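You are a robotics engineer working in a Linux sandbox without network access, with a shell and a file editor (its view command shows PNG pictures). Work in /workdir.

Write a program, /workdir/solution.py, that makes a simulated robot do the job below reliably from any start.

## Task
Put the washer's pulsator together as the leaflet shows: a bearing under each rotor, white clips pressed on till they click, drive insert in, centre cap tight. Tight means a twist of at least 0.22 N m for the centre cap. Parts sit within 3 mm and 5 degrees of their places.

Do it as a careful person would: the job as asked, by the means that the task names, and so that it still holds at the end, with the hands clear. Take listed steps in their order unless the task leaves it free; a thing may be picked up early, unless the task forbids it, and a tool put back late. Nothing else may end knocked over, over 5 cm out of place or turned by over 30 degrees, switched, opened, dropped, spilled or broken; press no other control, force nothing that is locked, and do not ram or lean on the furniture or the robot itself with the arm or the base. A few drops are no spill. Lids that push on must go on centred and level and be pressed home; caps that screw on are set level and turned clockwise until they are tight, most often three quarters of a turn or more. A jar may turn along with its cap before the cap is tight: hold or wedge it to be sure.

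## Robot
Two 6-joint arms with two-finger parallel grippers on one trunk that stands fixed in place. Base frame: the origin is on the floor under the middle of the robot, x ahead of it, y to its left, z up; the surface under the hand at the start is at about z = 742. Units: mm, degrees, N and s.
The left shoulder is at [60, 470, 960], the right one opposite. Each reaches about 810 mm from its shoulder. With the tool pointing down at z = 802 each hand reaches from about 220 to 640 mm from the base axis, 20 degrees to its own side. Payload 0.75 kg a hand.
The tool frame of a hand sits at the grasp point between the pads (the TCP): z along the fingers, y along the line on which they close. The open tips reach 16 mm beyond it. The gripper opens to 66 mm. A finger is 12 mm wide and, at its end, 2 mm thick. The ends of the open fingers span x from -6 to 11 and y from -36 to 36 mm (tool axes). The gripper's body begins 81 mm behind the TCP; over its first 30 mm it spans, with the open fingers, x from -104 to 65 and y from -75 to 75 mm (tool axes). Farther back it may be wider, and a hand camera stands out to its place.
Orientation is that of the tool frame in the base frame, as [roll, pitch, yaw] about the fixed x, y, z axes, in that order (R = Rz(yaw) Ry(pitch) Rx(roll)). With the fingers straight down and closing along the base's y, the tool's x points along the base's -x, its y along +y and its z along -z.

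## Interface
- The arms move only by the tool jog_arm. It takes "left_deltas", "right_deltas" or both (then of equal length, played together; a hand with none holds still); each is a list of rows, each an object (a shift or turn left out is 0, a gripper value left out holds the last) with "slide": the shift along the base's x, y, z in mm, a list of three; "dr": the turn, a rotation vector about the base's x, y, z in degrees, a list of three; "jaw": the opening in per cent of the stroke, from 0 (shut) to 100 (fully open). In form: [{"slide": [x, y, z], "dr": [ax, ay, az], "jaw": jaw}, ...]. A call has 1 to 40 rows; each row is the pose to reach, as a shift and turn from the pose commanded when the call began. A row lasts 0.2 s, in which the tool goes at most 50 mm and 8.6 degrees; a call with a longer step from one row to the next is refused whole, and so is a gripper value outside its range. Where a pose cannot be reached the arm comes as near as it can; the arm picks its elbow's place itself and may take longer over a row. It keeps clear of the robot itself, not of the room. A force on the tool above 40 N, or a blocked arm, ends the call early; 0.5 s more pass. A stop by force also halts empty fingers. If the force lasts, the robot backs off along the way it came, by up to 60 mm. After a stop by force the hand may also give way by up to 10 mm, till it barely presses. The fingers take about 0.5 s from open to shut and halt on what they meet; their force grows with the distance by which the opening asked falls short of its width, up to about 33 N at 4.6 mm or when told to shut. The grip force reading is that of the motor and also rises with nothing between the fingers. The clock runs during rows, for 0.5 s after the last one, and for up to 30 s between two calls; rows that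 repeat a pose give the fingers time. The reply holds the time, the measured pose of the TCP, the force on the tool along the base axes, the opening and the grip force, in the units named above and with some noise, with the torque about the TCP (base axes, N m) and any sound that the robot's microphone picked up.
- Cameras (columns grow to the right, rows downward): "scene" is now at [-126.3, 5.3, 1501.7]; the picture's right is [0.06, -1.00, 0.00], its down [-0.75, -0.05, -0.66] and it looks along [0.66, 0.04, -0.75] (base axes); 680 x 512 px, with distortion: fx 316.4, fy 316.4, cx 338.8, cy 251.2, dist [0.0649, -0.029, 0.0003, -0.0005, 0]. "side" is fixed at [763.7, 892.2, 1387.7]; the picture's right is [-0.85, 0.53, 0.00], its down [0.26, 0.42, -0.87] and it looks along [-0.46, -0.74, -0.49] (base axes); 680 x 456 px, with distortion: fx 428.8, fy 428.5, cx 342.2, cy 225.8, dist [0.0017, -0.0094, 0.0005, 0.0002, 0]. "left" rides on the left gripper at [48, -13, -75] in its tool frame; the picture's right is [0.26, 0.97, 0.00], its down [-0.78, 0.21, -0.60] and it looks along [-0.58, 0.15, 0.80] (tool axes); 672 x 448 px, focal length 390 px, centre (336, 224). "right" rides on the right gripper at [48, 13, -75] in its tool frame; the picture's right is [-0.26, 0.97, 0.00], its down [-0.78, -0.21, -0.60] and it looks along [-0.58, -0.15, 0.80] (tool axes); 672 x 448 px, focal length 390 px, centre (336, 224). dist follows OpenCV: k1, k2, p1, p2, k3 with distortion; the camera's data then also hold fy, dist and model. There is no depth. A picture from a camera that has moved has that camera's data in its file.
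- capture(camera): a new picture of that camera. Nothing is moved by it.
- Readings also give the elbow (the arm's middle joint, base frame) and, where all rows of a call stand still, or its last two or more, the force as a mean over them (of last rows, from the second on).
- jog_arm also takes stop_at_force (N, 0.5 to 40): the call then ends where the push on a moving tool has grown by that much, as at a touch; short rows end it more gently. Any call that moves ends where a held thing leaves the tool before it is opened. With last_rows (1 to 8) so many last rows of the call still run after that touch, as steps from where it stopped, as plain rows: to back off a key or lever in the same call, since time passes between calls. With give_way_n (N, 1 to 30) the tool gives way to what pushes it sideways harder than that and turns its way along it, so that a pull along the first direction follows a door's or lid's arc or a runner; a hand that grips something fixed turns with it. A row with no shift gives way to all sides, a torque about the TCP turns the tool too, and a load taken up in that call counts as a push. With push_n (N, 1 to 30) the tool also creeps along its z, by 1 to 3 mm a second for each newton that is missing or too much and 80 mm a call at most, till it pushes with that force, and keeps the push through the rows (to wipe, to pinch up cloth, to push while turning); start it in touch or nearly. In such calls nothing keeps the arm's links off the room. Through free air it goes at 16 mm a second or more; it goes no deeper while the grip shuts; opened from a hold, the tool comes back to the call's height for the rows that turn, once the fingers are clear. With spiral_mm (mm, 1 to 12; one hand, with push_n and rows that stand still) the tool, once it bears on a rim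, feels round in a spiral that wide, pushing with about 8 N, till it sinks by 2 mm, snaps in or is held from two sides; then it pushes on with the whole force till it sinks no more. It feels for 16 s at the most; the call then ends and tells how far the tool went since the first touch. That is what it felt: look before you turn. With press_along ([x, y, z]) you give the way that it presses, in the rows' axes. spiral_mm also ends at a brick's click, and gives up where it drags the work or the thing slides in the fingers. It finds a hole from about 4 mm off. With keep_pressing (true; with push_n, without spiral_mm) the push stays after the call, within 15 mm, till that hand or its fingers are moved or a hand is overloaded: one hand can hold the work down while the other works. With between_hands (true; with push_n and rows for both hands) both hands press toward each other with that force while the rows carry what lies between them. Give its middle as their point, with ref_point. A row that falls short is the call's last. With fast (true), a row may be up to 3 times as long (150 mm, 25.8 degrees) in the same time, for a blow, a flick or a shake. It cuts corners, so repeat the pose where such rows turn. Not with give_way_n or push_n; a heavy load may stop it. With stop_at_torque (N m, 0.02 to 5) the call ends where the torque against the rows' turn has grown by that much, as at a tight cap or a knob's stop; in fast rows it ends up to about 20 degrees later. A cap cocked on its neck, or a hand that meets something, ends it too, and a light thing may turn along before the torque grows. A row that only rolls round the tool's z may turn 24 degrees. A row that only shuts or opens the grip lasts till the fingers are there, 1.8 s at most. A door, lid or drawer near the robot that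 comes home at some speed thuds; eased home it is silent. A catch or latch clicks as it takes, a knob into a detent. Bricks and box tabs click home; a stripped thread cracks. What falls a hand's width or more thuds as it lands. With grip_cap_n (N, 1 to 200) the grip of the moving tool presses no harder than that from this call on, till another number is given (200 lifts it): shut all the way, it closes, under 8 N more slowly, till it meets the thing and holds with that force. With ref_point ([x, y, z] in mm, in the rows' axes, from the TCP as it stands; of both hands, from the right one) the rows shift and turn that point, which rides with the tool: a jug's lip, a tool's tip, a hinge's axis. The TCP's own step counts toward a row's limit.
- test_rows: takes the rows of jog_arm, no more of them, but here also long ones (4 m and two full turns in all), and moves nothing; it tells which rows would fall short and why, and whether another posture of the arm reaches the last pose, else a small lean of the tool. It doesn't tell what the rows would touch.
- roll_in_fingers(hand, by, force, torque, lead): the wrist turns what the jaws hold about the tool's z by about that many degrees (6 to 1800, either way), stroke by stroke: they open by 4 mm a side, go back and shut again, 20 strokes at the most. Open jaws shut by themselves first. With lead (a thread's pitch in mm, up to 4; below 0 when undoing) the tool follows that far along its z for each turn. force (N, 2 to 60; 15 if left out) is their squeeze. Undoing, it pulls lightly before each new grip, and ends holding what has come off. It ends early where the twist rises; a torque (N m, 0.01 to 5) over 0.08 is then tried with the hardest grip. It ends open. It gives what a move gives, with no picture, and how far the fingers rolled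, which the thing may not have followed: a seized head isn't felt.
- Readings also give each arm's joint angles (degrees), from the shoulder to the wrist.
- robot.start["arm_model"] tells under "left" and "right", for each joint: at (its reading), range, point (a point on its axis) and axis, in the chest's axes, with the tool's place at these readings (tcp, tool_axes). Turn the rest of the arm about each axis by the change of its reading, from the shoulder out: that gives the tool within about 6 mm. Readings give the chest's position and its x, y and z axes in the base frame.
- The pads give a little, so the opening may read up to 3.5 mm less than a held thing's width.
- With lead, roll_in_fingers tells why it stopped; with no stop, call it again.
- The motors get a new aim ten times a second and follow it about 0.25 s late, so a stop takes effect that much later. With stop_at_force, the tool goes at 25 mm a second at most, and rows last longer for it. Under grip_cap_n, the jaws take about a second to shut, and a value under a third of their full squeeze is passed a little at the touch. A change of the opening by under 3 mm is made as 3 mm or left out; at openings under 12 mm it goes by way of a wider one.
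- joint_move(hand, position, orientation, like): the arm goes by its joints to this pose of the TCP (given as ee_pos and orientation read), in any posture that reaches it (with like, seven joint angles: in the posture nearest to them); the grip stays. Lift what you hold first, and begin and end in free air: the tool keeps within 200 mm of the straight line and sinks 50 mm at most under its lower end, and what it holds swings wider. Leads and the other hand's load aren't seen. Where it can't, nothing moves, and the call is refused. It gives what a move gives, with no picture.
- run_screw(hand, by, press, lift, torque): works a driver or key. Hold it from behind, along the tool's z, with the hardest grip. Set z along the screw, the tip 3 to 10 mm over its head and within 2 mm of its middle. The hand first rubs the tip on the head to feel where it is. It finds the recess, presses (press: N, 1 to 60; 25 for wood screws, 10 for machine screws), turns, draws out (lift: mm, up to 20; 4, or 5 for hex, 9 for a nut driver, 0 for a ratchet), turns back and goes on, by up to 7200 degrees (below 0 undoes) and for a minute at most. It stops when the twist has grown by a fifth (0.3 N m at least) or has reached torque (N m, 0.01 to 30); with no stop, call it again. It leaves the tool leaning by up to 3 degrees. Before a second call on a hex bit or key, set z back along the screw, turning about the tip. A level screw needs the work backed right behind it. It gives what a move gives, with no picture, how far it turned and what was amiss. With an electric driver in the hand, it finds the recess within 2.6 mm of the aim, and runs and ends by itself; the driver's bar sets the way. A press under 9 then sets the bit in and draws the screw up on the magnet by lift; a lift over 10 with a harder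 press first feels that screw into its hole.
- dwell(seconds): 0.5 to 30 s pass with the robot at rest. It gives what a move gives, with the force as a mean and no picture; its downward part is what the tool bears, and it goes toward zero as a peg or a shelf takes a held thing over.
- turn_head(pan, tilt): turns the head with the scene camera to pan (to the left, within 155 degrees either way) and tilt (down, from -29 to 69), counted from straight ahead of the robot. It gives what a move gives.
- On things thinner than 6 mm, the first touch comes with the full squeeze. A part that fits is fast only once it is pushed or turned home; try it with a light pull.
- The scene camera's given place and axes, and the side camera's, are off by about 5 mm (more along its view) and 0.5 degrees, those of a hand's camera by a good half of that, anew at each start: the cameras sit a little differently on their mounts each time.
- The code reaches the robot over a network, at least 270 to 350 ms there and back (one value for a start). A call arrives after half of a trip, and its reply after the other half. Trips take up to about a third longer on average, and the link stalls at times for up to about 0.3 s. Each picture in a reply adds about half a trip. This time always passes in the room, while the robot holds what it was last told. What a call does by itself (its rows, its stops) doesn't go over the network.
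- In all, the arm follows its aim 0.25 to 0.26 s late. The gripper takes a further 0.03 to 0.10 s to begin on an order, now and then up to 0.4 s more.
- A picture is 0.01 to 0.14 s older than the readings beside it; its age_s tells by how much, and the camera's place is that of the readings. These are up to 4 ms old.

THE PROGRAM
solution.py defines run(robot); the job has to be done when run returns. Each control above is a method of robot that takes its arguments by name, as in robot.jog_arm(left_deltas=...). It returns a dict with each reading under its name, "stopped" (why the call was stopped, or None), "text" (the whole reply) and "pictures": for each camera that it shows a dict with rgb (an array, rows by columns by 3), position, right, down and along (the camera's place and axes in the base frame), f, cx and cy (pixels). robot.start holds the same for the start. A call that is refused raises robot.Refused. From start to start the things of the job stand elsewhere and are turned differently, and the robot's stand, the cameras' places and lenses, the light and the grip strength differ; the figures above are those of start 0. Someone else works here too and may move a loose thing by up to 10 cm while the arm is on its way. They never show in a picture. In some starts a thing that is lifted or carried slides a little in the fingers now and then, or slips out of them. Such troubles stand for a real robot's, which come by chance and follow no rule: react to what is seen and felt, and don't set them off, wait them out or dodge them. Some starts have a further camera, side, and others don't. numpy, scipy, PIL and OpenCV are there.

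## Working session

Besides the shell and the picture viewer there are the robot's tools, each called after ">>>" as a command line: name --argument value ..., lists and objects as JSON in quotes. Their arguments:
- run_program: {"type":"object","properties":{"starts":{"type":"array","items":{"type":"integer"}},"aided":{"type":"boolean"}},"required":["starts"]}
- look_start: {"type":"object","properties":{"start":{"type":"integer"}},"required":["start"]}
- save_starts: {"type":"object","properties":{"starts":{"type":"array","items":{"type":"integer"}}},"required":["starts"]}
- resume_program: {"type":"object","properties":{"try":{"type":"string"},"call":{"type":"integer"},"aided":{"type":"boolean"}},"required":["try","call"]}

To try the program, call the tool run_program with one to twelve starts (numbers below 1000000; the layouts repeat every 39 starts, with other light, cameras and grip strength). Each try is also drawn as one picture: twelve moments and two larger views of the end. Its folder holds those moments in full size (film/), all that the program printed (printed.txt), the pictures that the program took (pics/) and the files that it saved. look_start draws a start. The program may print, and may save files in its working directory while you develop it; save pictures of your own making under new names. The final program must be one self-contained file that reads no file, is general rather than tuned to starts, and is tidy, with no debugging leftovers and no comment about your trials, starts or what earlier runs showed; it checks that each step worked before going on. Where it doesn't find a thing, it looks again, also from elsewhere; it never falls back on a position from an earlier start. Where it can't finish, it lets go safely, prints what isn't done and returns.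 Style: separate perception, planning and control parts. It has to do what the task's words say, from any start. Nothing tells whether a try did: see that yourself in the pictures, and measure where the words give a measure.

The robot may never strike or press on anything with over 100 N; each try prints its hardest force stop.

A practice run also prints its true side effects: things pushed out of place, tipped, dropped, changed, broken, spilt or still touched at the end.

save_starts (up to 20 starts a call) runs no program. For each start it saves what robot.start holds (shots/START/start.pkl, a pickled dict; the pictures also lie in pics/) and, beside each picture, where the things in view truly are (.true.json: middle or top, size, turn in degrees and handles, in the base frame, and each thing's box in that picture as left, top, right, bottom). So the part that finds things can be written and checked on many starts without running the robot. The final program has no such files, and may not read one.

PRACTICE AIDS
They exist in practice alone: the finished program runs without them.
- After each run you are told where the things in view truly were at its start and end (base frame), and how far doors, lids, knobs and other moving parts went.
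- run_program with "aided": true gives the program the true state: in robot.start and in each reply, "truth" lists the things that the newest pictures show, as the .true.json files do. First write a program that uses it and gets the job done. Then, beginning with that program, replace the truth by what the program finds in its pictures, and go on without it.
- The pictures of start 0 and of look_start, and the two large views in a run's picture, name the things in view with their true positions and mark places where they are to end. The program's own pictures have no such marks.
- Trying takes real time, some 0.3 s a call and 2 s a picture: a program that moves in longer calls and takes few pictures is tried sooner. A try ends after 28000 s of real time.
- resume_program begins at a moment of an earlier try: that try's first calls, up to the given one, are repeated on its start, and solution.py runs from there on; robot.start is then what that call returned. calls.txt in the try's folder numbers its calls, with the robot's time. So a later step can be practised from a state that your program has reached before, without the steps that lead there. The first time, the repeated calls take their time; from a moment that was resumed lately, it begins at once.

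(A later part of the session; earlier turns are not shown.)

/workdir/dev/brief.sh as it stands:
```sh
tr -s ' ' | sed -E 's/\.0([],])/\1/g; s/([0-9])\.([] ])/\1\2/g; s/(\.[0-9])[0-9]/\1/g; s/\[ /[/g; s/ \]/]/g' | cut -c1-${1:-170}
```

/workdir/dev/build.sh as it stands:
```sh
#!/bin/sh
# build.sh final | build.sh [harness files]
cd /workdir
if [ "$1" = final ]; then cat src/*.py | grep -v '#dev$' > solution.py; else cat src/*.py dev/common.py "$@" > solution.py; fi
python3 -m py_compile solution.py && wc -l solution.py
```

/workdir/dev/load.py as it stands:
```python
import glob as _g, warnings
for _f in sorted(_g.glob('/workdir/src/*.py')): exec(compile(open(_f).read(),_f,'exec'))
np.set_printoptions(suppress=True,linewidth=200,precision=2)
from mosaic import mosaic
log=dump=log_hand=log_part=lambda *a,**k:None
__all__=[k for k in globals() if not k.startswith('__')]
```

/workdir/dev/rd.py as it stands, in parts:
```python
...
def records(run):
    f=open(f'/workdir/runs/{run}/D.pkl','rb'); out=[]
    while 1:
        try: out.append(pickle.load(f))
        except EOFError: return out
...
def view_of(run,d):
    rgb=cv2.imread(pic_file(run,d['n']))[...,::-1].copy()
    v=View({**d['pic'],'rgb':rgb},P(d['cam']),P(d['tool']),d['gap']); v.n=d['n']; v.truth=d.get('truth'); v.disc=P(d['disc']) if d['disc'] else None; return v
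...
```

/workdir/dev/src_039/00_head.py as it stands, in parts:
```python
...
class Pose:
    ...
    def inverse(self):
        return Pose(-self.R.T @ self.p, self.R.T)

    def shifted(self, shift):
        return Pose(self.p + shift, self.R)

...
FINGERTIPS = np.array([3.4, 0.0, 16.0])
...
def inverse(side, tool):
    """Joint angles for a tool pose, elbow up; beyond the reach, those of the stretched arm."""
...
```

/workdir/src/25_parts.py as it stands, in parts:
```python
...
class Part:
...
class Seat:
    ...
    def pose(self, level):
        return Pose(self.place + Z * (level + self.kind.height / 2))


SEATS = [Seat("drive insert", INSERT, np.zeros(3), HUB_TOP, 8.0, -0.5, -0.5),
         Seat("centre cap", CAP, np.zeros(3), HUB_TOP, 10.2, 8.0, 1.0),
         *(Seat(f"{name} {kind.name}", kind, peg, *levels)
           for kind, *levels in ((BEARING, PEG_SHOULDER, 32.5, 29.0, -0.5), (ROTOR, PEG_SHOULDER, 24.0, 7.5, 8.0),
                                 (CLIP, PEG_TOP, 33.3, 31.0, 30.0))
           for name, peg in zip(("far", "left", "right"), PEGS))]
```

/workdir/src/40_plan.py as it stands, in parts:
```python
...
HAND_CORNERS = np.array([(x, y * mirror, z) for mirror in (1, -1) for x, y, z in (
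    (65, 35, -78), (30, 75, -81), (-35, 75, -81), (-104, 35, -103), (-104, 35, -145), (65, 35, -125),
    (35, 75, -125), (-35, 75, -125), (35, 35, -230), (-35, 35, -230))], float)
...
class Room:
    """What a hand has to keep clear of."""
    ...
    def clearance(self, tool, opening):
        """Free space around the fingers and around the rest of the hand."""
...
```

```bash
cd /workdir && for r in 288 290 276 198; do echo == $r; grep -e STROKE -e pressing -e 'on seat' -e TROUBLE runs/041_start$r/log.txt | grep -v -e insert -e cap -e rotor| sed 's/array//g' | sh dev/brief.sh 90 | head -28; done
```

```text
== 288
 521 on seat far bearing 31.3 0.3 0 TRUE (([1.4, -2.0, 29.4]), 5)
 521 on seat far bearing 30.9 0.8 7 TRUE (([1.4, -2.0, 29.4]), 5)
 523 pressing right 40.0 0.9
 566 STROKE 0 30.9 -2.9 False
 612 STROKE 1 30.9 -0.6 False
 644 STROKE 2 28.1 2.8 False
 691 STROKE 3 10.5 17.5 False
 731 STROKE 0 9.5 1.0 False
 770 STROKE 1 7.0 2.4 False
 802 STROKE 2 4.8 2.2 False
 836 STROKE 3 3.4 1.4 False
 888 STROKE 4 3.4 -4.8 True
 891 on seat far bearing 1.4 0.6 0 TRUE (([-0.0, 0.7, 1.4]), 8)
 891 TROUBLE the far bearing is not home
 896 on seat far bearing 1.6 0.6 0 TRUE (([-0.0, 0.7, 1.4]), 8)
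 897 pressing right 40.0 0.9
 933 STROKE 0 1.6 -2.6 True
 936 on seat far bearing 1.4 0.5 0 TRUE (([-0.0, 0.7, 1.4]), 8)
 936 TROUBLE the far bearing is not home
 941 on seat far bearing 1.3 0.5 0 TRUE (([-0.0, 0.7, 1.4]), 8)
 942 pressing right 40.0 0.9
 986 STROKE 0 1.3 -0.3 True
 989 on seat far bearing -0.0 0.6 0 TRUE (([-0.0, 0.7, -0.6]), 2)
1019 on seat left bearing 28.0 0.8 0 TRUE (([-0.0, 0.4 , 27.4]), 0)
1020 pressing left 8.0 0.8
1053 STROKE 0 -0.2 28.2 True
1056 on seat left bearing -0.3 0.6 0 TRUE (([-0.0, 0.4 , -0.6]), 0)
1091 on seat right bearing 28.8 0.8 0 TRUE (([-0.8, 0.2, 28.4]), 2)
== 290
 343 on seat far bearing 29.9 0.5 0 TRUE (([0.2 , 0.1, 27.4]), 9)
 344 pressing left 32.0 0.9
 380 STROKE 0 0.8 29.1 True
 383 on seat far bearing -0.2 0.7 0 TRUE (([-0.7, 0.0, -0.6]), 0)
 430 on seat left bearing 28.7 0.8 0 TRUE (([-0.4, -0.1, 27.4]), 0)
 431 pressing left 0.0 0.7
 466 STROKE 0 -0.3 29.0 True
 469 on seat left bearing -0.5 0.7 0 TRUE (([-0.4, 0.8, -0.6]), 0)
 499 on seat right bearing 28.3 0.8 0 TRUE (([0.1, 0.9, 27.4]), 1)
 501 pressing right 16.0 0.9
 557 STROKE 0 3.0 25.3 False
 599 STROKE 0 1.0 2.0 True
 602 on seat right bearing 1.5 0.5 0 TRUE (([0.2, -1.0, 1.4]), 9)
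 602 TROUBLE the right bearing is not home
 607 on seat right bearing 1.6 0.5 0 TRUE (([0.2, -1.0, 1.4]), 9)
 608 pressing right 16.0 0.9
 622 STROKE 0 1.2 0.4 True
 625 on seat right bearing 1.2 0.6 0 TRUE (([0.2, -0.0, 0.4]), 5)
 625 TROUBLE the right bearing is not home
 630 on seat right bearing 1.2 0.6 0 TRUE (([0.2, -0.0, 0.4]), 5)
 631 pressing right 16.0 0.9
 646 STROKE 0 -0.3 1.6 True
 649 on seat right bearing 0.3 0.6 0 TRUE (([0.2, -0.0, -0.6]), 1)
 872 on seat far clip 30.5 0.8 0 TRUE (([0.1, -1.3, 30.9]), 0)
 874 pressing left 32.0 0.9
 910 STROKE 0 30.5 -1.0 True
 913 on seat far clip 29.8 0.9 0 TRUE (([0.1, -0.3, 29.9]), 0)
 947 on seat left clip 29.7 0.9 0 TRUE (([-0.0, 0.5, 29.9]), 0)
== 276
 682 on seat far bearing 29.8 0.7 0 TRUE (([1 , -1 , 28.4]), 5)
 684 pressing left 40.0 0.9
 713 STROKE 0 25.8 3.9 False
 765 STROKE 0 25.5 0.3 False
 798 STROKE 1 12.6 12.8 False
 841 STROKE 0 1.8 10.8 False
 882 STROKE 0 1.7 0.1 False
 923 STROKE 1 1.4 0.2 False
 980 STROKE 2 1.4 -0.4 False
1029 STROKE 3 1.4 -0.1 False
1084 STROKE 4 1.4 -0.0 False
1087 on seat far bearing -0.3 0.7 0 TRUE (([0 , -0.5, -0.6]), 0)
1116 on seat left bearing 28.2 0.8 0 TRUE (([0.3, 0.5, 28.4]), 1)
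1117 pressing left 0.0 0.8
1149 STROKE 0 2.8 25.4 True
1152 on seat left bearing 0.0 0.7 0 TRUE (([0.3, 0.5, -0.6]), 0)
1212 on seat right bearing 27.9 0.9 0 TRUE (([-1.3, 0.9, 28.4]), 1)
1214 pressing right 8.0 0.8
1247 STROKE 0 -0.8 28.7 True
1250 on seat right bearing -0.2 0.6 0 TRUE (([-0.3, -0.0, -0.6]), 0)
1442 on seat far clip 29.7 0.5 0 TRUE (([0.0, 0.4, 29.9]), 0)
1520 on seat left clip 30.5 0.8 0 TRUE (([-0.6, -0.4, 31.9]), 0)
1522 pressing left 0.0 0.8
1532 STROKE 0 30.4 0.1 True
1535 on seat left clip 29.8 0.7 0 TRUE (([-0.6, 0.5, 29.9]), 0)
== 198
 572 on seat far bearing 29.8 0.7 0 TRUE (([0 , -1 , 29.4]), 4)
 574 pressing left 40.0 0.9
 604 STROKE 0 25.6 4.1 False
 642 STROKE 0 22.3 3.3 False
 674 STROKE 0 18.2 4.1 False
 713 STROKE 0 1.0 17.2 False
 734 STROKE 0 1.0 -0.3 True
 737 on seat far bearing -0.4 0.6 0 TRUE (([0 , 0 , -0.6]), 0)
 784 on seat left bearing 28.1 0.8 0 TRUE (([-0 , -0.2, 27.4]), 2)
 785 pressing left 0.0 0.8
 819 STROKE 0 -0.4 28.6 True
 822 on seat left bearing -0.2 0.6 0 TRUE (([-1 , -0.2, -0.6]), 0)
 852 on seat right bearing 28.2 0.8 0 TRUE (([0 , 0.2, 27.4]), 1)
 854 pressing right 8.0 0.8
 884 STROKE 0 -0.4 28.7 True
 887 on seat right bearing -0.1 0.6 0 TRUE (([0 , 0.2, -0.6]), 0)
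 932 TROUBLE the left arm stopped: stopped in row 4 (left hand): the force on the tool pas
1058 on seat far clip 29.8 0.6 0 TRUE (([0 , -0.5, 29.9]), 0)
1118 on seat left clip 30.7 0.5 0 TRUE (([0.3, 0.5, 30.9]), 0)
1120 pressing left 0.0 0.8
1136 STROKE 0 30.7 -0.6 True
1139 on seat left clip 29.8 0.8 0 TRUE (([0.3, 0.5, 29.9]), 0)
1212 on seat right clip 29.7 0.4 0 TRUE (([-0.3, -0.0, 29.9]), 0)
1212 on seat right clip 30.2 0.4 11 TRUE (([-0.3, -0.0, 29.9]), 0)
1214 on seat right clip 29.0 0.3 0 TRUE (([-0.3, -0.0, 29.9]), 0)
1214 on seat right clip 30.3 0.4 8 TRUE (([-0.3, -0.0, 29.9]), 0)
1216 on seat right clip 29.9 0.7 0 TRUE (([-0.3, -0.0, 29.9]), 0)
```

```bash
cd /workdir/dev && export OMP_NUM_THREADS=1 && grep -E '^ 93[0-4] ' ../runs/041_start198/log.txt | cut -c1-300; cat > t_64.py <<'EOF'
from rd import *
run='041_start198'; R=records(run); L={r['n']:r for r in R if r['tag']=='look'}
v=view_of(run,L[902]); disc=v.disc; seat=SEATS[5]
fitted=[Part(s.kind,disc@s.pose(s.home)) for s in SEATS[:5]]
tool=v.tool.shifted(Z*(8-50)); print(disc.inverse()@(tool@FINGERTIPS),inverse('left',tool))
room=Room(disc,fitted)
for o in (22,31,40): print(o,room.clearance(tool,o))
print((disc.inverse()@(tool@HAND_CORNERS)).round()[:10])
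ims=[v.rgb,view_of(run,L[937]).rgb]; cv2.imwrite('/workdir/tmp/a.png',np.hstack(ims)[...,::-1])
EOF
python t_64.py; grep -h 'passed its limit' ../runs/03[2-9]_*/log.txt ../runs/04*/log.txt | grep TROUBLE | grep -o 'at [0-9]* N' | sort | uniq -c | tr '\n' ' '
```

```text
 930 lowered 8.1 [-5.45  4.13  3.74] [ 0.32 -0.53]
 932   !! ['stopped in row 4 (left hand): the force on the tool passed its limit at 64 N (the readings are from after the stop); the commanded pose is now the measured one']
 932 TROUBLE the left arm stopped: stopped in row 4 (left hand): the force on the tool passed its limit at 64 N (the readings are from after the stop); the commanded pose is now the measured one
[88.99 -1.08 20.97] [ -36.59   59.48   51.56  -24.19   33.23 -143.77]
22 (np.float64(6.989219787291354), np.float64(25.23229845759427))
31 (np.float64(9.345914995520843), np.float64(25.23229845759427))
40 (np.float64(9.345914995520843), np.float64(25.23229845759427))
[[ 52.  -7. 133.]
 [  3.  -2. 113.]
 [-21.  41.  71.]
 [-20. 119.  43.]
 [-33. 143.  76.]
 [ 38.  19. 169.]
 [ -9.  19. 150.]
 [-35.  66. 105.]
 [ -7.  98. 230.]
 [-34. 144. 185.]]
      4 at 40 N       2 at 41 N       3 at 42 N       2 at 43 N       3 at 44 N       2 at 45 N       2 at 48 N       2 at 49 N       1 at 52 N       1 at 64 N 
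```

View /workdir/tmp/a.png

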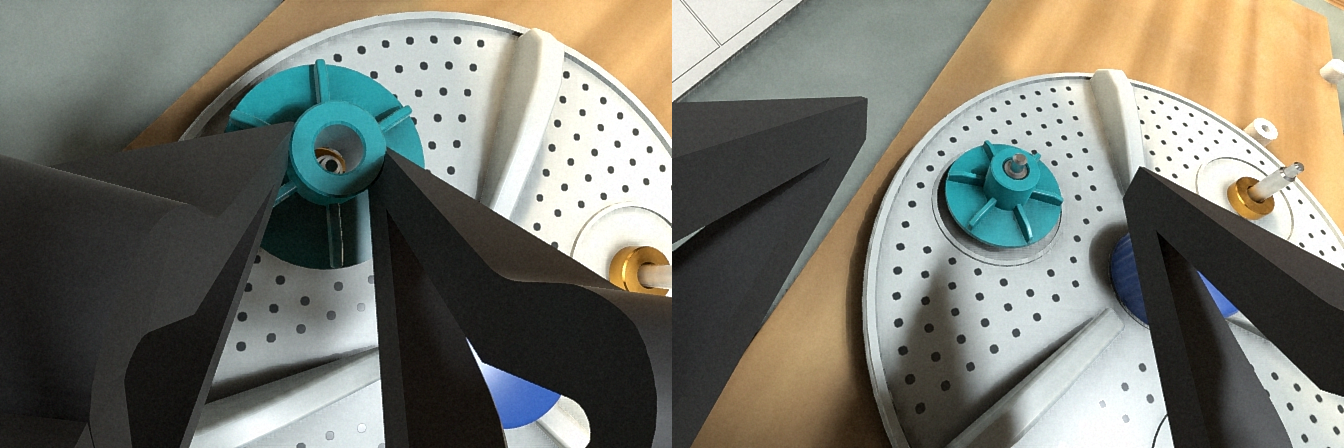

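```bash
cd /workdir && for f in runs/0[234]*/log.txt; do grep -B3 '!!.*passed its limit' $f | grep -v -e '!!' -e '^--' | tail -n +1 | awk -v f=$f '{l[NR]=$0} END{}' ; awk -v f=$f '/!!.*passed its limit/{match($0,/row [0-9]+/); r=substr($0,RSTART,RLENGTH); match($0,/at [0-9]+ N/); print substr(f,6,12), $1, r, substr($0,RSTART,RLENGTH), "|", substr(prev,1,50)} !/!!/{prev=$0}' $f; done | grep -v ' press ' | tail -30
```

```text
020_start69/ 124 row 5 at 40 N |  123 X 21 [-2.5  -0.74 19.12] seen [-2.16 -0.69 19
021_start52/ 129 row 1 at 48 N |  128 X 22 2 [ 0.28 -0.86  2.29] F [ 2. -1. 28.] T 
022_start52/ 176 row 1 at 45 N |  175 X 22 6 [-2.04 -0.92  2.74] F [-0.  1. 25.]
022_start52/ 210 row 1 at 46 N |  209 X 15 6 [-1.32 -0.39  2.3 ] F [-4.  1. 20.]
022_start52/ 225 row 1 at 41 N |  219 X 22 0 [ 2.23 -1.52  2.16] F [ 5.  1. 24.]
022_start52/ 274 row 1 at 42 N |  269 X 22 0 [ 0.63 -1.48  2.18] F [ 0. -1. 24.]
035_start120 1183 row 3 at 48 N | 1182 come down [ 3.12 -0.55  7.18]
035_start120 1360 row 1 at 52 N | 1359 grasp miss [-1.09 -1.18  8.4 ]
035_start120 1665 row 1 at 48 N | 1664 grasp miss [-1.4  -1.03  8.94]
035_start132 723 row 3 at 49 N |  722 come down [ 1.54 -1.8   4.03]
038_start240 435 row 6 at 40 N |  434 again [-1.02 -1.2   0.32] [-4.8  17.34  0.57]
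038_start240 457 row 6 at 40 N |  456 again [-2.41 -0.39  0.6 ] [-5.34 16.69 -1.27]
038_start241 1448 row 1 at 40 N | 1447 grasp miss [ 1.82 -0.81  4.2 ]
038_start254 1268 row 6 at 40 N | 1267 again [-3.02  8.35 -0.66] [ 0.95 12.86 -0.43]
038_start254 1600 row 3 at 49 N | 1599 again [0.14 2.07 0.16] [ 0.16 24.29 -2.49] 0.
041_start198 932 row 4 at 64 N |  930 lowered 8.1 [-5.45  4.13  3.74] [ 0.32 -0.53]
```

```bash
cd /workdir && cat > solution.py <<'EOF'
def run(robot):
    def show(r):
        print(r["text"][:900])
    def look(c):
        r = robot.capture(camera=c)
        print(c, [(t["name"], t["centre"], t.get("tilt")) for t in r.get("truth") or [] if "rotor" in t["name"]][:9])
    show(robot.start)
    look("left")
    gap = robot.start["left_finger_gap"]
    show(robot.jog_arm(left_deltas=[{"jaw": 100 * (gap + 9) / 66}] * 4))
    look("left")
    look("scene")
EOF
```

```text
(no output)
```

>>> resume_program --try "041_start198" --call 931 --aided true

```text
start 198: the program ran to its end; ended at 2144 s after 4 calls; force stops 0; side effects: none; picture: runs/042_start198/film.png
truly, at the start (base frame, mm): rotor bearing middle [430.0, 222.0, 751.0], turned -91.0 degrees; small rotor middle [397.0, 425.0, 754.0], turned 179.0 degrees; rotor bearing middle [520.0, 220.0, 751.0], turned -91.0 degrees; small rotor middle [568.0, 311.0, 754.0], turned -27.0 degrees; rotor bearing middle [610.0, 218.0, 751.0], turned -91.0 degrees; small rotor middle [587.0, 414.0, 754.0], turned 9.0 degrees; drive insert middle [600.0, -308.0, 757.0], turned -93.0 degrees; rotor clip middle [365.0, -296.0, 750.0], turned -118.0 degrees; rotor clip middle [324.0, -354.0, 738.0], turned -42.0 degrees; rotor clip middle [711.0, 151.0, 738.0], turned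 23.0 degrees; centre cap middle [564.0, -380.0, 759.0], turned 164.0 degrees; pulsator disc middle [524.0, 5.0, 776.0], turned -91.0 degrees; pulsator parts board middle [524.0, 5.0, 744.0], turned -91.0 degrees
truly, at the end (base frame, mm): rotor bearing middle [448.0, 85.0, 773.0], turned -59.0 degrees; small rotor middle [580.0, 9.0, 788.0], turned 34.0 degrees; rotor bearing middle [580.0, 9.0, 773.0], turned 18.0 degrees; small rotor middle [520.0, 317.0, 754.0], turned -24.0 degrees; rotor bearing middle [448.0, -67.0, 773.0], turned -72.0 degrees; small rotor middle [534.0, 421.0, 754.0], turned 12.0 degrees; rotor clip middle [350.0, -301.0, 750.0], turned -115.0 degrees; rotor clip middle [426.0, -161.0, 750.0], turned -9.0 degrees; centre cap middle [492.0, 9.0, 786.0], turned 123.0 degrees; pulsator disc middle [492.0, 9.0, 776.0], turned -90.0 degrees; pulsator parts board middle [492.0, 9.0, 744.0], turned -88.0 degrees; pulsator leaflet middle [860.0, -22.0, 864.0], turned -90.0 degrees; teal t-shirt middle [794.0, -360.0, 760.0], its own corners (two of the hem, then the upper outer ends) [[849.0, -346.0, 733.0], [835.0, -408.0, 732.0], [800.0, -460.0, 733.0], [749.0, -343.0, 732.0]], the middle of its top edge [798.0, -415.0, 758.0], 21% lying open
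: 32.6
left_joint angles: [36.1, 60.5, 0.0, 49.6, 28.0, 38.1, 140.8]
left_elbow: [294.9, 299.0, 1056.2]
right_ee_pos: [240.2, -524.8, 971.0]
right_orientation: [-179.8, -2.7, 179.8]
right_force: [5.2, -0.3, 0.5]
right_torque: [-0.01, -0.13, 0.0]
right_finger_gap: 65.5
right_gripper_force: 0.2
right_joint angles: [-16.0, -28.6, 0.0, 134.4, -0.9, 76.8, -15.6]
right_elbow: [-27.9, -445.0, 1252.1]
left joints allow a turn about the tool's z of: [310.0, -30.0]
chest position: [0.1, 0.0, 960.0]
chest axes: [[1.0, 0.0, 0.0001], [0.0, 1.0, 0.0], [-0.0001, 0.0, 1.0]]
head pan, tilt: [0.1, 48.1]
left [('rotor bearing', [448.0, 85.0, 773.0], 0), ('small rotor', [580.0, 9.0, 788.0], 0), ('rotor bearing', [580.0, 10.0, 773.0], 0), ('small rotor', [520.0, 317.0, 754.0], 0), ('rotor bearing', [448.0, -67.0, 773.0], 0), ('small rotor', [534.0, 421.0, 754.0], 0), ('rotor clip', [350.0, -301.0, 750.0], 0), ('rotor clip', [426.0, -161.0, 750.0], 180)]
t: 2142.7
left_ee_pos: [576.0, 21.1, 796.5]
left_orientation: [175.3, -38.4, -56.3]
left_force: [6.3, -4.9, -0.9]
left_mean force: [7.84, -4.88, 0.35]
left_torque: [0.0, 0.15, -0.02]
left_finger_gap: 29.4
left_gripper_force: 0.1
left_joint angles: [36.2, 60.3, 0.0, 50.2, 28.3, 37.7, 140.5]
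left_elbow: [293.9, 299.0, 1057.1]
right_ee_pos: [240.2, -524.8, 971.0]
right_orientation: [-179.8, -2.7, 179.8]
right_force: [4.6, -0.8, -0.1]
right_mean force: [4.3, -0.79, 0.63]
right_torque: [-0.03, -0.18, 0.0]
right_finger_gap: 65.5
right_gripper_force: 0.0
right_joint angles: [-16.0, -28.7, 0.0, 134.4, -0.9, 76.8, -15.6]
right_elbow: [-27.9, -445.0, 1252.1]
left joints allow a turn about the tool's z of: [310.0, -30.0]
chest position: [0.2, 0.0, 960.0]
chest axes: [[1.0, 0.0, 0.0], [0.0, 1.0, 0.0], [0.0, 0.0, 1.0]]
head pan, tilt: [0.1, 48.1]
left [('rotor bearing', [448.0, 85.0, 773.0], 0), ('small rotor', [580.0, 9.0, 788.0], 0), ('rotor bearing', [580.0, 9.0, 773.0], 0), ('small rotor', [520.0, 317.0, 754.0], 0), ('rotor bearing', [448.0, -67.0, 773.0], 0), ('small rotor', [534.0, 421.0, 754.0], 0), ('rotor clip', [350.0, -301.0, 750.0], 0), ('rotor clip', [426.0, -161.0, 750.0], 180)]
scene [('rotor bearing', [448.0, 85.0, 773.0], 0), ('small rotor', [580.0, 9.0, 788.0], 0), ('rotor bearing', [580.0, 9.0, 773.0], 0), ('small rotor', [520.0, 317.0, 754.0], 0), ('rotor bearing', [448.0, -67.0, 773.0], 0), ('small rotor', [534.0, 421.0, 754.0], 0), ('rotor clip', [350.0, -301.0, 750.0], 0), ('rotor clip', [426.0, -161.0, 750.0], 180)]
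```

```bash
cd /workdir; sh dev/build.sh final; ls -d runs/042*; ls runs/042*/pics | tail
```

```text
1916 solution.py
runs/042_start198
1000_left.json
1000_left.png
1001_scene.json
1001_scene.png
998_left.json
998_left.png
```

```bash
cd /workdir && python - <<'EOF'
import cv2,numpy as np
a,b=[cv2.resize(cv2.imread(f'runs/042_start198/pics/{n}_left.png')[30:330,180:500],None,fx=2,fy=2,interpolation=cv2.INTER_CUBIC) for n in (998,1000)]
cv2.imwrite('tmp/a.png',np.hstack([a,b]))
EOF
```

```text
(no output)
```

View /workdir/tmp/a.png

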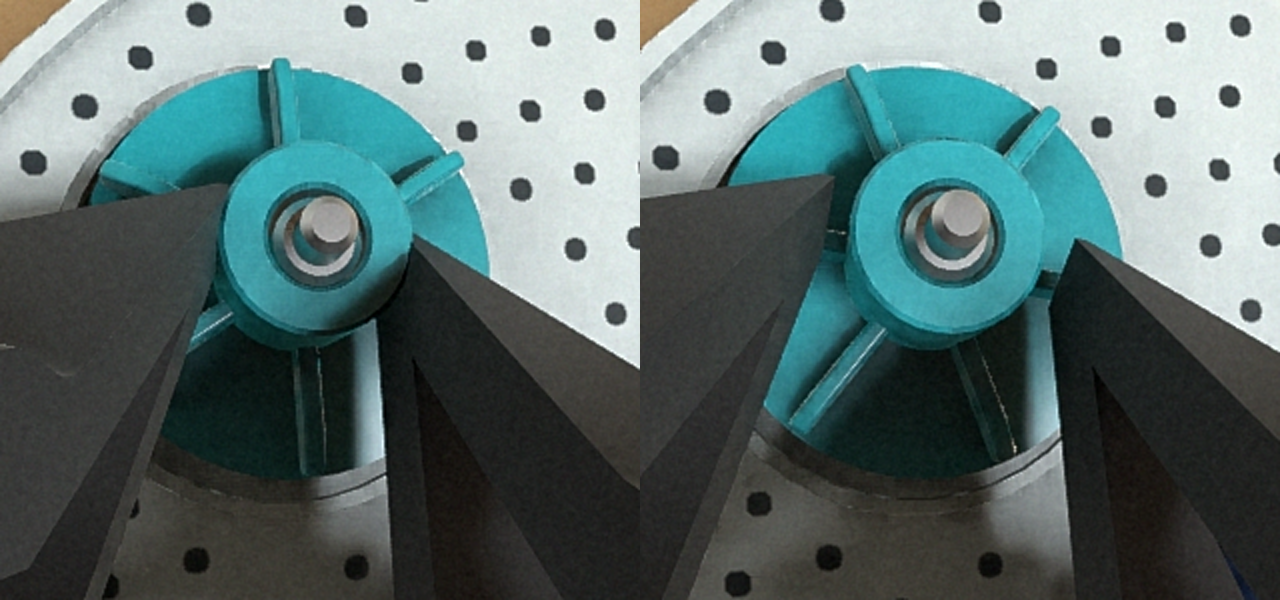

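```bash
cd /workdir && sh dev/build.sh final && cp solution.py dev/solution_043.py && grep -n -i -E '#dev|log\(|dump\(|open\(|truth|pickle' solution.py; awk 'length>125' solution.py | wc -l; python -m pyflakes solution.py 2>&1 | head; python -c "import solution"
```

```text
1916 solution.py
239:        logs = np.log(cv2.GaussianBlur(self.rgb.astype(np.float32), (0, 0), 0.8) + 25)
1155:    return places[np.argmax(np.log(company) - np.linalg.norm(places - hint, axis=1) / 150)]
3
python3.13: No module named pyflakes
```

>>> run_program --starts '[400,401,402,403,404,405,406,407,408,409,410,411]'

```text
start 400: the program ran to its end; ended at 1938 s after 860 calls; force stops 0; side effects: none; picture: runs/043_start400/film.png
truly, at the start (base frame, mm): rotor bearing middle [428.0, 298.0, 770.0], turned -93.0 degrees; small rotor middle [368.0, 402.0, 771.0], turned 85.0 degrees; rotor bearing middle [518.0, 293.0, 770.0], turned -93.0 degrees; small rotor middle [457.0, 509.0, 770.0], turned -89.0 degrees; rotor bearing middle [608.0, 288.0, 770.0], turned -93.0 degrees; small rotor middle [645.0, 460.0, 773.0], turned -12.0 degrees; drive insert middle [434.0, -178.0, 776.0], turned 117.0 degrees; rotor clip middle [323.0, 85.0, 756.0], turned -29.0 degrees; rotor clip middle [348.0, -124.0, 768.0], turned 11.0 degrees; rotor clip middle [346.0, -181.0, 768.0], turned -75.0 degrees; centre cap middle [438.0, -323.0, 777.0], turned 99.0 degrees; pulsator disc middle [516.0, 78.0, 795.0], turned -93.0 degrees; pulsator parts board middle [516.0, 78.0, 763.0], turned -93.0 degrees
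truly, at the end (base frame, mm): small rotor middle [468.0, 5.0, 807.0], turned -135.0 degrees; small rotor middle [605.0, 72.0, 807.0], turned 66.0 degrees; small rotor middle [478.0, 157.0, 807.0], turned -137.0 degrees; drive insert middle [517.0, 78.0, 802.0], turned -154.0 degrees; rotor clip middle [478.0, 157.0, 825.0], turned 12.0 degrees; rotor clip middle [604.0, 72.0, 825.0], turned 5.0 degrees; rotor clip middle [467.0, 5.0, 825.0], turned 25.0 degrees; centre cap middle [517.0, 78.0, 805.0], turned 148.0 degrees

start 401: the program ran to its end; ended at 2078 s after 987 calls; force stops 0; side effects: none; picture: runs/043_start401/film.png
truly, at the start (base frame, mm): rotor bearing middle [358.0, 274.0, 751.0], turned -86.0 degrees; small rotor middle [385.0, 386.0, 754.0], turned -101.0 degrees; rotor bearing middle [448.0, 280.0, 751.0], turned -86.0 degrees; small rotor middle [480.0, 442.0, 754.0], turned -91.0 degrees; rotor bearing middle [538.0, 287.0, 751.0], turned -86.0 degrees; small rotor middle [590.0, 385.0, 754.0], turned 55.0 degrees; drive insert middle [526.0, -297.0, 757.0], turned -72.0 degrees; rotor clip middle [556.0, -180.0, 750.0], turned 84.0 degrees; rotor clip middle [564.0, -95.0, 750.0], turned -9.0 degrees; rotor clip middle [310.0, -147.0, 738.0], turned 59.0 degrees; centre cap middle [610.0, -287.0, 759.0], turned 65.0 degrees; pulsator disc middle [473.0, 67.0, 776.0], turned -86.0 degrees; pulsator parts board middle [473.0, 67.0, 744.0], turned -86.0 degrees
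truly, at the end (base frame, mm): rotor bearing middle [425.0, 142.0, 773.0], turned 8.0 degrees; small rotor middle [431.0, -11.0, 788.0], turned -51.0 degrees; rotor bearing middle [560.0, 71.0, 773.0], turned -52.0 degrees; small rotor middle [425.0, 141.0, 788.0], turned -71.0 degrees; rotor bearing middle [431.0, -11.0, 773.0], turned -67.0 degrees; small rotor middle [560.0, 71.0, 788.0], turned -71.0 degrees; drive insert middle [472.0, 68.0, 783.0], turned 32.0 degrees; rotor clip middle [560.0, 71.0, 806.0], turned -125.0 degrees; rotor clip middle [425.0, 142.0, 806.0], turned -34.0 degrees; rotor clip middle [431.0, -11.0, 806.0], turned -88.0 degrees; centre cap middle [472.0, 67.0, 786.0], turned 142.0 degrees

start 402: the program ran to its end; ended at 1762 s after 821 calls; force stops 0; side effects: none; picture: runs/043_start402/film.png
truly, at the start (base frame, mm): rotor bearing middle [348.0, 230.0, 754.0], turned -83.0 degrees; small rotor middle [419.0, 456.0, 753.0], turned -81.0 degrees; rotor bearing middle [437.0, 241.0, 754.0], turned -83.0 degrees; small rotor middle [524.0, 325.0, 757.0], turned 166.0 degrees; rotor bearing middle [527.0, 251.0, 754.0], turned -83.0 degrees; small rotor middle [609.0, 398.0, 752.0], turned -78.0 degrees; drive insert middle [573.0, -368.0, 760.0], turned 107.0 degrees; rotor clip middle [298.0, -115.0, 740.0], turned 55.0 degrees; rotor clip middle [478.0, -254.0, 752.0], turned -35.0 degrees; rotor clip middle [317.0, -283.0, 740.0], turned 118.0 degrees; centre cap middle [596.0, -205.0, 761.0], turned -7.0 degrees; pulsator disc middle [472.0, 28.0, 779.0], turned -83.0 degrees; pulsator parts board middle [472.0, 28.0, 747.0], turned -83.0 degrees
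truly, at the end (base frame, mm): small rotor middle [422.0, 100.0, 791.0], turned -169.0 degrees; small rotor middle [560.0, 36.0, 791.0], turned -174.0 degrees; small rotor middle [435.0, -51.0, 791.0], turned -163.0 degrees; drive insert middle [472.0, 29.0, 786.0], turned 95.0 degrees; rotor clip middle [435.0, -51.0, 809.0], turned 6.0 degrees; rotor clip middle [560.0, 36.0, 809.0], turned -134.0 degrees; rotor clip middle [421.0, 100.0, 809.0], turned -132.0 degrees; centre cap middle [472.0, 28.0, 789.0], turned 14.0 degrees

start 403: the program ran to its end; ended at 2554 s after 1166 calls; force stops 0; side effects: none; picture: runs/043_start403/film.png
truly, at the start (base frame, mm): rotor bearing middle [326.0, 241.0, 767.0], turned -75.0 degrees; small rotor middle [246.0, 393.0, 770.0], turned 15.0 degrees; rotor bearing middle [413.0, 264.0, 767.0], turned -75.0 degrees; small rotor middle [337.0, 462.0, 768.0], turned 67.0 degrees; rotor bearing middle [500.0, 287.0, 767.0], turned -75.0 degrees; small rotor middle [338.0, 362.0, 770.0], turned 179.0 degrees; drive insert middle [469.0, -349.0, 773.0], turned 117.0 degrees; rotor clip middle [558.0, -340.0, 765.0], turned 109.0 degrees; rotor clip middle [515.0, -250.0, 765.0], turned -172.0 degrees; rotor clip middle [370.0, -154.0, 765.0], turned -112.0 degrees; centre cap middle [670.0, -131.0, 774.0], turned 28.0 degrees; pulsator disc middle [478.0, 59.0, 792.0], turned -75.0 degrees; pulsator parts board middle [478.0, 59.0, 760.0], turned -75.0 degrees
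truly, at the end (base frame, mm): small rotor middle [416.0, 122.0, 804.0], turned 41.0 degrees; small rotor middle [454.0, -26.0, 804.0], turned 116.0 degrees; small rotor middle [562.0, 81.0, 804.0], turned 104.0 degrees; rotor clip middle [416.0, 122.0, 822.0], turned 67.0 degrees; rotor clip middle [453.0, -25.0, 822.0], turned 179.0 degrees; rotor clip middle [562.0, 81.0, 822.0], turned -149.0 degrees; centre cap middle [477.0, 59.0, 802.0], turned 71.0 degrees
left clip: the clip has turned too far in the fingers
left clip: the clip has turned too far in the fingers
left clip: the clip is no longer where it was
left clip: the clip has turned too far in the fingers
left clip: the clip has turned too far in the fingers
left clip: the clip has turned too far in the fingers
left clip: the clip has turned too far in the fingers
left clip: the clip has turned too far in the fingers
left clip: the clip has turned too far in the fingers

start 404: the program ran to its end; ended at 2084 s after 987 calls; force stops 1, the hardest at 42 N; side effects: none; picture: runs/043_start404/film.png
truly, at the start (base frame, mm): rotor bearing middle [316.0, 221.0, 761.0], turned -79.0 degrees; small rotor middle [257.0, 334.0, 764.0], turned 139.0 degrees; rotor bearing middle [404.0, 238.0, 761.0], turned -79.0 degrees; small rotor middle [473.0, 470.0, 761.0], turned -11.0 degrees; rotor bearing middle [492.0, 255.0, 761.0], turned -79.0 degrees; small rotor middle [491.0, 363.0, 764.0], turned 33.0 degrees; drive insert middle [292.0, -102.0, 750.0], turned -176.0 degrees; rotor clip middle [635.0, -337.0, 759.0], turned -89.0 degrees; rotor clip middle [585.0, -203.0, 759.0], turned 160.0 degrees; rotor clip middle [505.0, -334.0, 759.0], turned 19.0 degrees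; centre cap middle [397.0, -272.0, 768.0], turned -149.0 degrees; pulsator disc middle [455.0, 29.0, 786.0], turned -79.0 degrees; pulsator parts board middle [455.0, 29.0, 754.0], turned -79.0 degrees
truly, at the end (base frame, mm): small rotor middle [399.0, 96.0, 798.0], turned 134.0 degrees; rotor bearing middle [399.0, 96.0, 783.0], turned -38.0 degrees; small rotor middle [425.0, -55.0, 798.0], turned 32.0 degrees; rotor bearing middle [425.0, -55.0, 783.0], turned 141.0 degrees; small rotor middle [542.0, 43.0, 798.0], turned -108.0 degrees; drive insert middle [456.0, 28.0, 793.0], turned -21.0 degrees; rotor clip middle [542.0, 43.0, 816.0], turned -93.0 degrees; rotor clip middle [425.0, -54.0, 816.0], turned 125.0 degrees; rotor clip middle [399.0, 96.0, 816.0], turned -33.0 degrees; centre cap middle [455.0, 28.0, 796.0], turned 115.0 degrees
far bearing: the left arm stopped: stopped in row 5 (left hand): the force on the tool passed its limit at 42 N (the readings are from after the stop); the commanded pose is now the measured one
left clip: the clip is no longer where it was

start 405: the program ran to its end; ended at 2358 s after 1168 calls; force stops 0; side effects: none; picture: runs/043_start405/film.png
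truly, at the start (base frame, mm): rotor bearing middle [459.0, 203.0, 755.0], turned -95.0 degrees; small rotor middle [382.0, 228.0, 753.0], turned 101.0 degrees; rotor bearing middle [549.0, 195.0, 755.0], turned -95.0 degrees; small rotor middle [509.0, 374.0, 758.0], turned 73.0 degrees; rotor bearing middle [638.0, 187.0, 755.0], turned -95.0 degrees; small rotor middle [603.0, 257.0, 758.0], turned -22.0 degrees; drive insert middle [470.0, -230.0, 761.0], turned -47.0 degrees; rotor clip middle [639.0, -225.0, 753.0], turned 77.0 degrees; rotor clip middle [349.0, -238.0, 746.0], turned 120.0 degrees; rotor clip middle [522.0, -274.0, 753.0], turned 175.0 degrees; centre cap middle [374.0, -375.0, 762.0], turned 177.0 degrees; pulsator disc middle [539.0, -20.0, 780.0], turned -95.0 degrees; pulsator parts board middle [539.0, -20.0, 748.0], turned -95.0 degrees
truly, at the end (base frame, mm): rotor bearing middle [594.0, -40.0, 777.0], turned 171.0 degrees; small rotor middle [594.0, -40.0, 792.0], turned 60.0 degrees; rotor bearing middle [477.0, 57.0, 777.0], turned -122.0 degrees; small rotor middle [478.0, 57.0, 792.0], turned -75.0 degrees; rotor bearing middle [451.0, -93.0, 777.0], turned -90.0 degrees; small rotor middle [451.0, -92.0, 792.0], turned -1.0 degrees; drive insert middle [507.0, -25.0, 787.0], turned -160.0 degrees; rotor clip middle [451.0, -93.0, 810.0], turned 49.0 degrees; rotor clip middle [477.0, 57.0, 810.0], turned -46.0 degrees; rotor clip middle [594.0, -40.0, 810.0], turned 130.0 degrees; centre cap middle [507.0, -25.0, 790.0], turned -4.0 degrees

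start 406: the program ran to its end; ended at 2068 s after 1031 calls; force stops 0; side effects: none; picture: runs/043_start406/film.png
truly, at the start (base frame, mm): rotor bearing middle [404.0, 271.0, 768.0], turned -100.0 degrees; small rotor middle [409.0, 466.0, 771.0], turned -99.0 degrees; rotor bearing middle [493.0, 255.0, 768.0], turned -100.0 degrees; small rotor middle [439.0, 330.0, 771.0], turned 65.0 degrees; rotor bearing middle [582.0, 239.0, 768.0], turned -100.0 degrees; small rotor middle [653.0, 334.0, 771.0], turned 101.0 degrees; drive insert middle [461.0, -290.0, 774.0], turned 40.0 degrees; rotor clip middle [404.0, -191.0, 767.0], turned 139.0 degrees; rotor clip middle [302.0, -307.0, 767.0], turned -178.0 degrees; rotor clip middle [357.0, -115.0, 767.0], turned -112.0 degrees; centre cap middle [527.0, -263.0, 776.0], turned 3.0 degrees; pulsator disc middle [465.0, 41.0, 793.0], turned -100.0 degrees; pulsator parts board middle [465.0, 41.0, 761.0], turned -100.0 degrees
truly, at the end (base frame, mm): rotor bearing middle [435.0, 124.0, 790.0], turned -29.0 degrees; small rotor middle [551.0, 26.0, 805.0], turned 41.0 degrees; rotor bearing middle [409.0, -26.0, 790.0], turned 116.0 degrees; small rotor middle [435.0, 124.0, 805.0], turned 83.0 degrees; rotor bearing middle [552.0, 27.0, 790.0], turned -70.0 degrees; small rotor middle [408.0, -27.0, 805.0], turned 62.0 degrees; drive insert middle [465.0, 42.0, 800.0], turned 140.0 degrees; rotor clip middle [409.0, -26.0, 823.0], turned 8.0 degrees; rotor clip middle [435.0, 124.0, 823.0], turned 114.0 degrees; rotor clip middle [552.0, 26.0, 823.0], turned -124.0 degrees; centre cap middle [465.0, 41.0, 803.0], turned 111.0 degrees
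left bearing: the left arm stopped: stopped in row 8 (left hand): the held thing left the tool; the commanded pose is now the measured one

start 407: the program ran to its end; ended at 1828 s after 870 calls; force stops 0; side effects: none; picture: runs/043_start407/film.png
truly, at the start (base frame, mm): rotor bearing middle [400.0, 194.0, 756.0], turned -92.0 degrees; small rotor middle [617.0, 281.0, 759.0], turned -4.0 degrees; rotor bearing middle [490.0, 190.0, 756.0], turned -92.0 degrees; small rotor middle [318.0, 231.0, 754.0], turned -117.0 degrees; rotor bearing middle [580.0, 187.0, 756.0], turned -92.0 degrees; small rotor middle [534.0, 250.0, 759.0], turned -86.0 degrees; drive insert middle [338.0, -291.0, 762.0], turned -14.0 degrees; rotor clip middle [317.0, -140.0, 748.0], turned 153.0 degrees; rotor clip middle [413.0, -333.0, 755.0], turned -179.0 degrees; rotor clip middle [404.0, -435.0, 755.0], turned 112.0 degrees; centre cap middle [611.0, -341.0, 764.0], turned -173.0 degrees; pulsator disc middle [492.0, -25.0, 781.0], turned -92.0 degrees; pulsator parts board middle [492.0, -25.0, 749.0], turned -92.0 degrees
truly, at the end (base frame, mm): small rotor middle [580.0, -32.0, 793.0], turned 7.0 degrees; small rotor middle [443.0, -99.0, 793.0], turned 20.0 degrees; small rotor middle [453.0, 53.0, 793.0], turned -166.0 degrees; rotor clip middle [443.0, -99.0, 811.0], turned -51.0 degrees; rotor clip middle [452.0, 53.0, 811.0], turned -49.0 degrees; rotor clip middle [579.0, -31.0, 811.0], turned -44.0 degrees; centre cap middle [491.0, -26.0, 791.0], turned 149.0 degrees

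start 408: the program ran to its end; ended at 1870 s after 879 calls; force stops 0; side effects: none; picture: runs/043_start408/film.png
truly, at the start (base frame, mm): rotor bearing middle [438.0, 297.0, 755.0], turned -100.0 degrees; small rotor middle [369.0, 339.0, 754.0], turned -57.0 degrees; rotor bearing middle [526.0, 282.0, 755.0], turned -100.0 degrees; small rotor middle [668.0, 472.0, 756.0], turned -147.0 degrees; rotor bearing middle [615.0, 266.0, 755.0], turned -100.0 degrees; small rotor middle [497.0, 371.0, 758.0], turned 153.0 degrees; drive insert middle [413.0, -382.0, 744.0], turned -8.0 degrees; rotor clip middle [658.0, -138.0, 741.0], turned 35.0 degrees; rotor clip middle [387.0, -111.0, 753.0], turned 3.0 degrees; rotor clip middle [318.0, -101.0, 753.0], turned -11.0 degrees; centre cap middle [533.0, -220.0, 762.0], turned 42.0 degrees; pulsator disc middle [500.0, 68.0, 780.0], turned -100.0 degrees; pulsator parts board middle [500.0, 68.0, 748.0], turned -100.0 degrees
truly, at the end (base frame, mm): rotor bearing middle [587.0, 52.0, 777.0], turned -10.0 degrees; small rotor middle [471.0, 151.0, 792.0], turned -6.0 degrees; rotor bearing middle [471.0, 151.0, 777.0], turned 39.0 degrees; small rotor middle [443.0, 1.0, 792.0], turned 59.0 degrees; rotor bearing middle [443.0, 1.0, 777.0], turned -101.0 degrees; small rotor middle [587.0, 53.0, 792.0], turned -97.0 degrees; drive insert middle [500.0, 69.0, 787.0], turned 139.0 degrees; rotor clip middle [443.0, 1.0, 810.0], turned 110.0 degrees; rotor clip middle [587.0, 52.0, 810.0], turned 22.0 degrees; rotor clip middle [471.0, 151.0, 810.0], turned 81.0 degrees; centre cap middle [500.0, 68.0, 790.0], turned -75.0 degrees

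start 409: the program ran to its end; ended at 2348 s after 1197 calls; force stops 0; side effects: none; picture: runs/043_start409/film.png
truly, at the start (base frame, mm): rotor bearing middle [466.0, 146.0, 763.0], turned -93.0 degrees; small rotor middle [469.0, 305.0, 766.0], turned 85.0 degrees; rotor bearing middle [556.0, 140.0, 763.0], turned -93.0 degrees; small rotor middle [514.0, 205.0, 766.0], turned -100.0 degrees; rotor bearing middle [646.0, 135.0, 763.0], turned -93.0 degrees; small rotor middle [691.0, 239.0, 766.0], turned 38.0 degrees; drive insert middle [608.0, -253.0, 769.0], turned -117.0 degrees; rotor clip middle [687.0, -330.0, 761.0], turned -163.0 degrees; rotor clip middle [381.0, -300.0, 761.0], turned 7.0 degrees; rotor clip middle [438.0, -525.0, 749.0], turned 141.0 degrees; centre cap middle [483.0, -377.0, 770.0], turned -163.0 degrees; pulsator disc middle [553.0, -75.0, 788.0], turned -93.0 degrees; pulsator parts board middle [553.0, -75.0, 756.0], turned -93.0 degrees
truly, at the end (base frame, mm): small rotor middle [641.0, -81.0, 800.0], turned 76.0 degrees; small rotor middle [514.0, 4.0, 800.0], turned -179.0 degrees; small rotor middle [503.0, -149.0, 800.0], turned -161.0 degrees; drive insert middle [552.0, -76.0, 795.0], turned -35.0 degrees; rotor clip middle [514.0, 4.0, 818.0], turned -122.0 degrees; rotor clip middle [640.0, -82.0, 818.0], turned 104.0 degrees; rotor clip middle [503.0, -148.0, 818.0], turned 54.0 degrees; centre cap middle [553.0, -75.0, 798.0], turned -61.0 degrees

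start 410: the program ran to its end; ended at 2066 s after 1035 calls; force stops 1, the hardest at 44 N; side effects: none; picture: runs/043_start410/film.png
truly, at the start (base frame, mm): rotor bearing middle [372.0, 141.0, 761.0], turned -94.0 degrees; small rotor middle [428.0, 332.0, 764.0], turned 58.0 degrees; rotor bearing middle [461.0, 135.0, 761.0], turned -94.0 degrees; small rotor middle [298.0, 257.0, 759.0], turned 164.0 degrees; rotor bearing middle [551.0, 128.0, 761.0], turned -94.0 degrees; small rotor middle [293.0, 161.0, 759.0], turned 178.0 degrees; drive insert middle [484.0, -427.0, 767.0], turned -147.0 degrees; rotor clip middle [524.0, -293.0, 759.0], turned -8.0 degrees; rotor clip middle [530.0, -352.0, 759.0], turned 158.0 degrees; rotor clip middle [545.0, -441.0, 759.0], turned -36.0 degrees; centre cap middle [442.0, -290.0, 768.0], turned -97.0 degrees; pulsator disc middle [457.0, -80.0, 786.0], turned -94.0 degrees; pulsator parts board middle [457.0, -80.0, 754.0], turned -94.0 degrees
truly, at the end (base frame, mm): small rotor middle [419.0, -1.0, 798.0], turned 98.0 degrees; small rotor middle [406.0, -152.0, 798.0], turned -65.0 degrees; small rotor middle [544.0, -87.0, 798.0], turned 71.0 degrees; rotor clip middle [419.0, -1.0, 816.0], turned -150.0 degrees; rotor clip middle [544.0, -88.0, 816.0], turned 137.0 degrees; rotor clip middle [406.0, -153.0, 816.0], turned 107.0 degrees; centre cap middle [457.0, -81.0, 796.0], turned 97.0 degrees
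drive insert: the drive insert is no longer where it was
far bearing: the right arm stopped: stopped in row 3 (right hand): the force on the tool passed its limit at 44 N (the readings are from after the stop); the commanded pose is now the measured one

start 411: the program ran to its end; ended at 1734 s after 820 calls; force stops 1, the hardest at 41 N; side effects: none; picture: runs/043_start411/film.png
truly, at the start (base frame, mm): rotor bearing middle [431.0, 264.0, 764.0], turned -102.0 degrees; small rotor middle [429.0, 473.0, 767.0], turned 162.0 degrees; rotor bearing middle [520.0, 246.0, 764.0], turned -102.0 degrees; small rotor middle [673.0, 283.0, 767.0], turned 167.0 degrees; rotor bearing middle [608.0, 228.0, 764.0], turned -102.0 degrees; small rotor middle [706.0, 407.0, 767.0], turned -119.0 degrees; drive insert middle [529.0, -246.0, 770.0], turned -79.0 degrees; rotor clip middle [256.0, -105.0, 750.0], turned -173.0 degrees; rotor clip middle [340.0, -207.0, 762.0], turned -107.0 degrees; rotor clip middle [595.0, -207.0, 762.0], turned 13.0 degrees; centre cap middle [381.0, -340.0, 771.0], turned -68.0 degrees; pulsator disc middle [486.0, 34.0, 789.0], turned -102.0 degrees; pulsator parts board middle [486.0, 34.0, 757.0], turned -102.0 degrees
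truly, at the end (base frame, mm): rotor bearing middle [573.0, 16.0, 786.0], turned -16.0 degrees; small rotor middle [572.0, 16.0, 801.0], turned -3.0 degrees; rotor bearing middle [459.0, 117.0, 786.0], turned 38.0 degrees; small rotor middle [459.0, 117.0, 801.0], turned 35.0 degrees; rotor bearing middle [428.0, -33.0, 786.0], turned 173.0 degrees; small rotor middle [428.0, -33.0, 801.0], turned 140.0 degrees; drive insert middle [487.0, 34.0, 796.0], turned -102.0 degrees; rotor clip middle [573.0, 16.0, 819.0], turned -79.0 degrees; rotor clip middle [459.0, 117.0, 819.0], turned 136.0 degrees; rotor clip middle [428.0, -32.0, 819.0], turned 1.0 degrees; centre cap middle [486.0, 33.0, 799.0], turned 26.0 degrees
right bearing: the right arm stopped: stopped in row 5 (right hand): the force on the tool passed its limit at 41 N (the readings are from after the stop); the commanded pose is now the measured one
```

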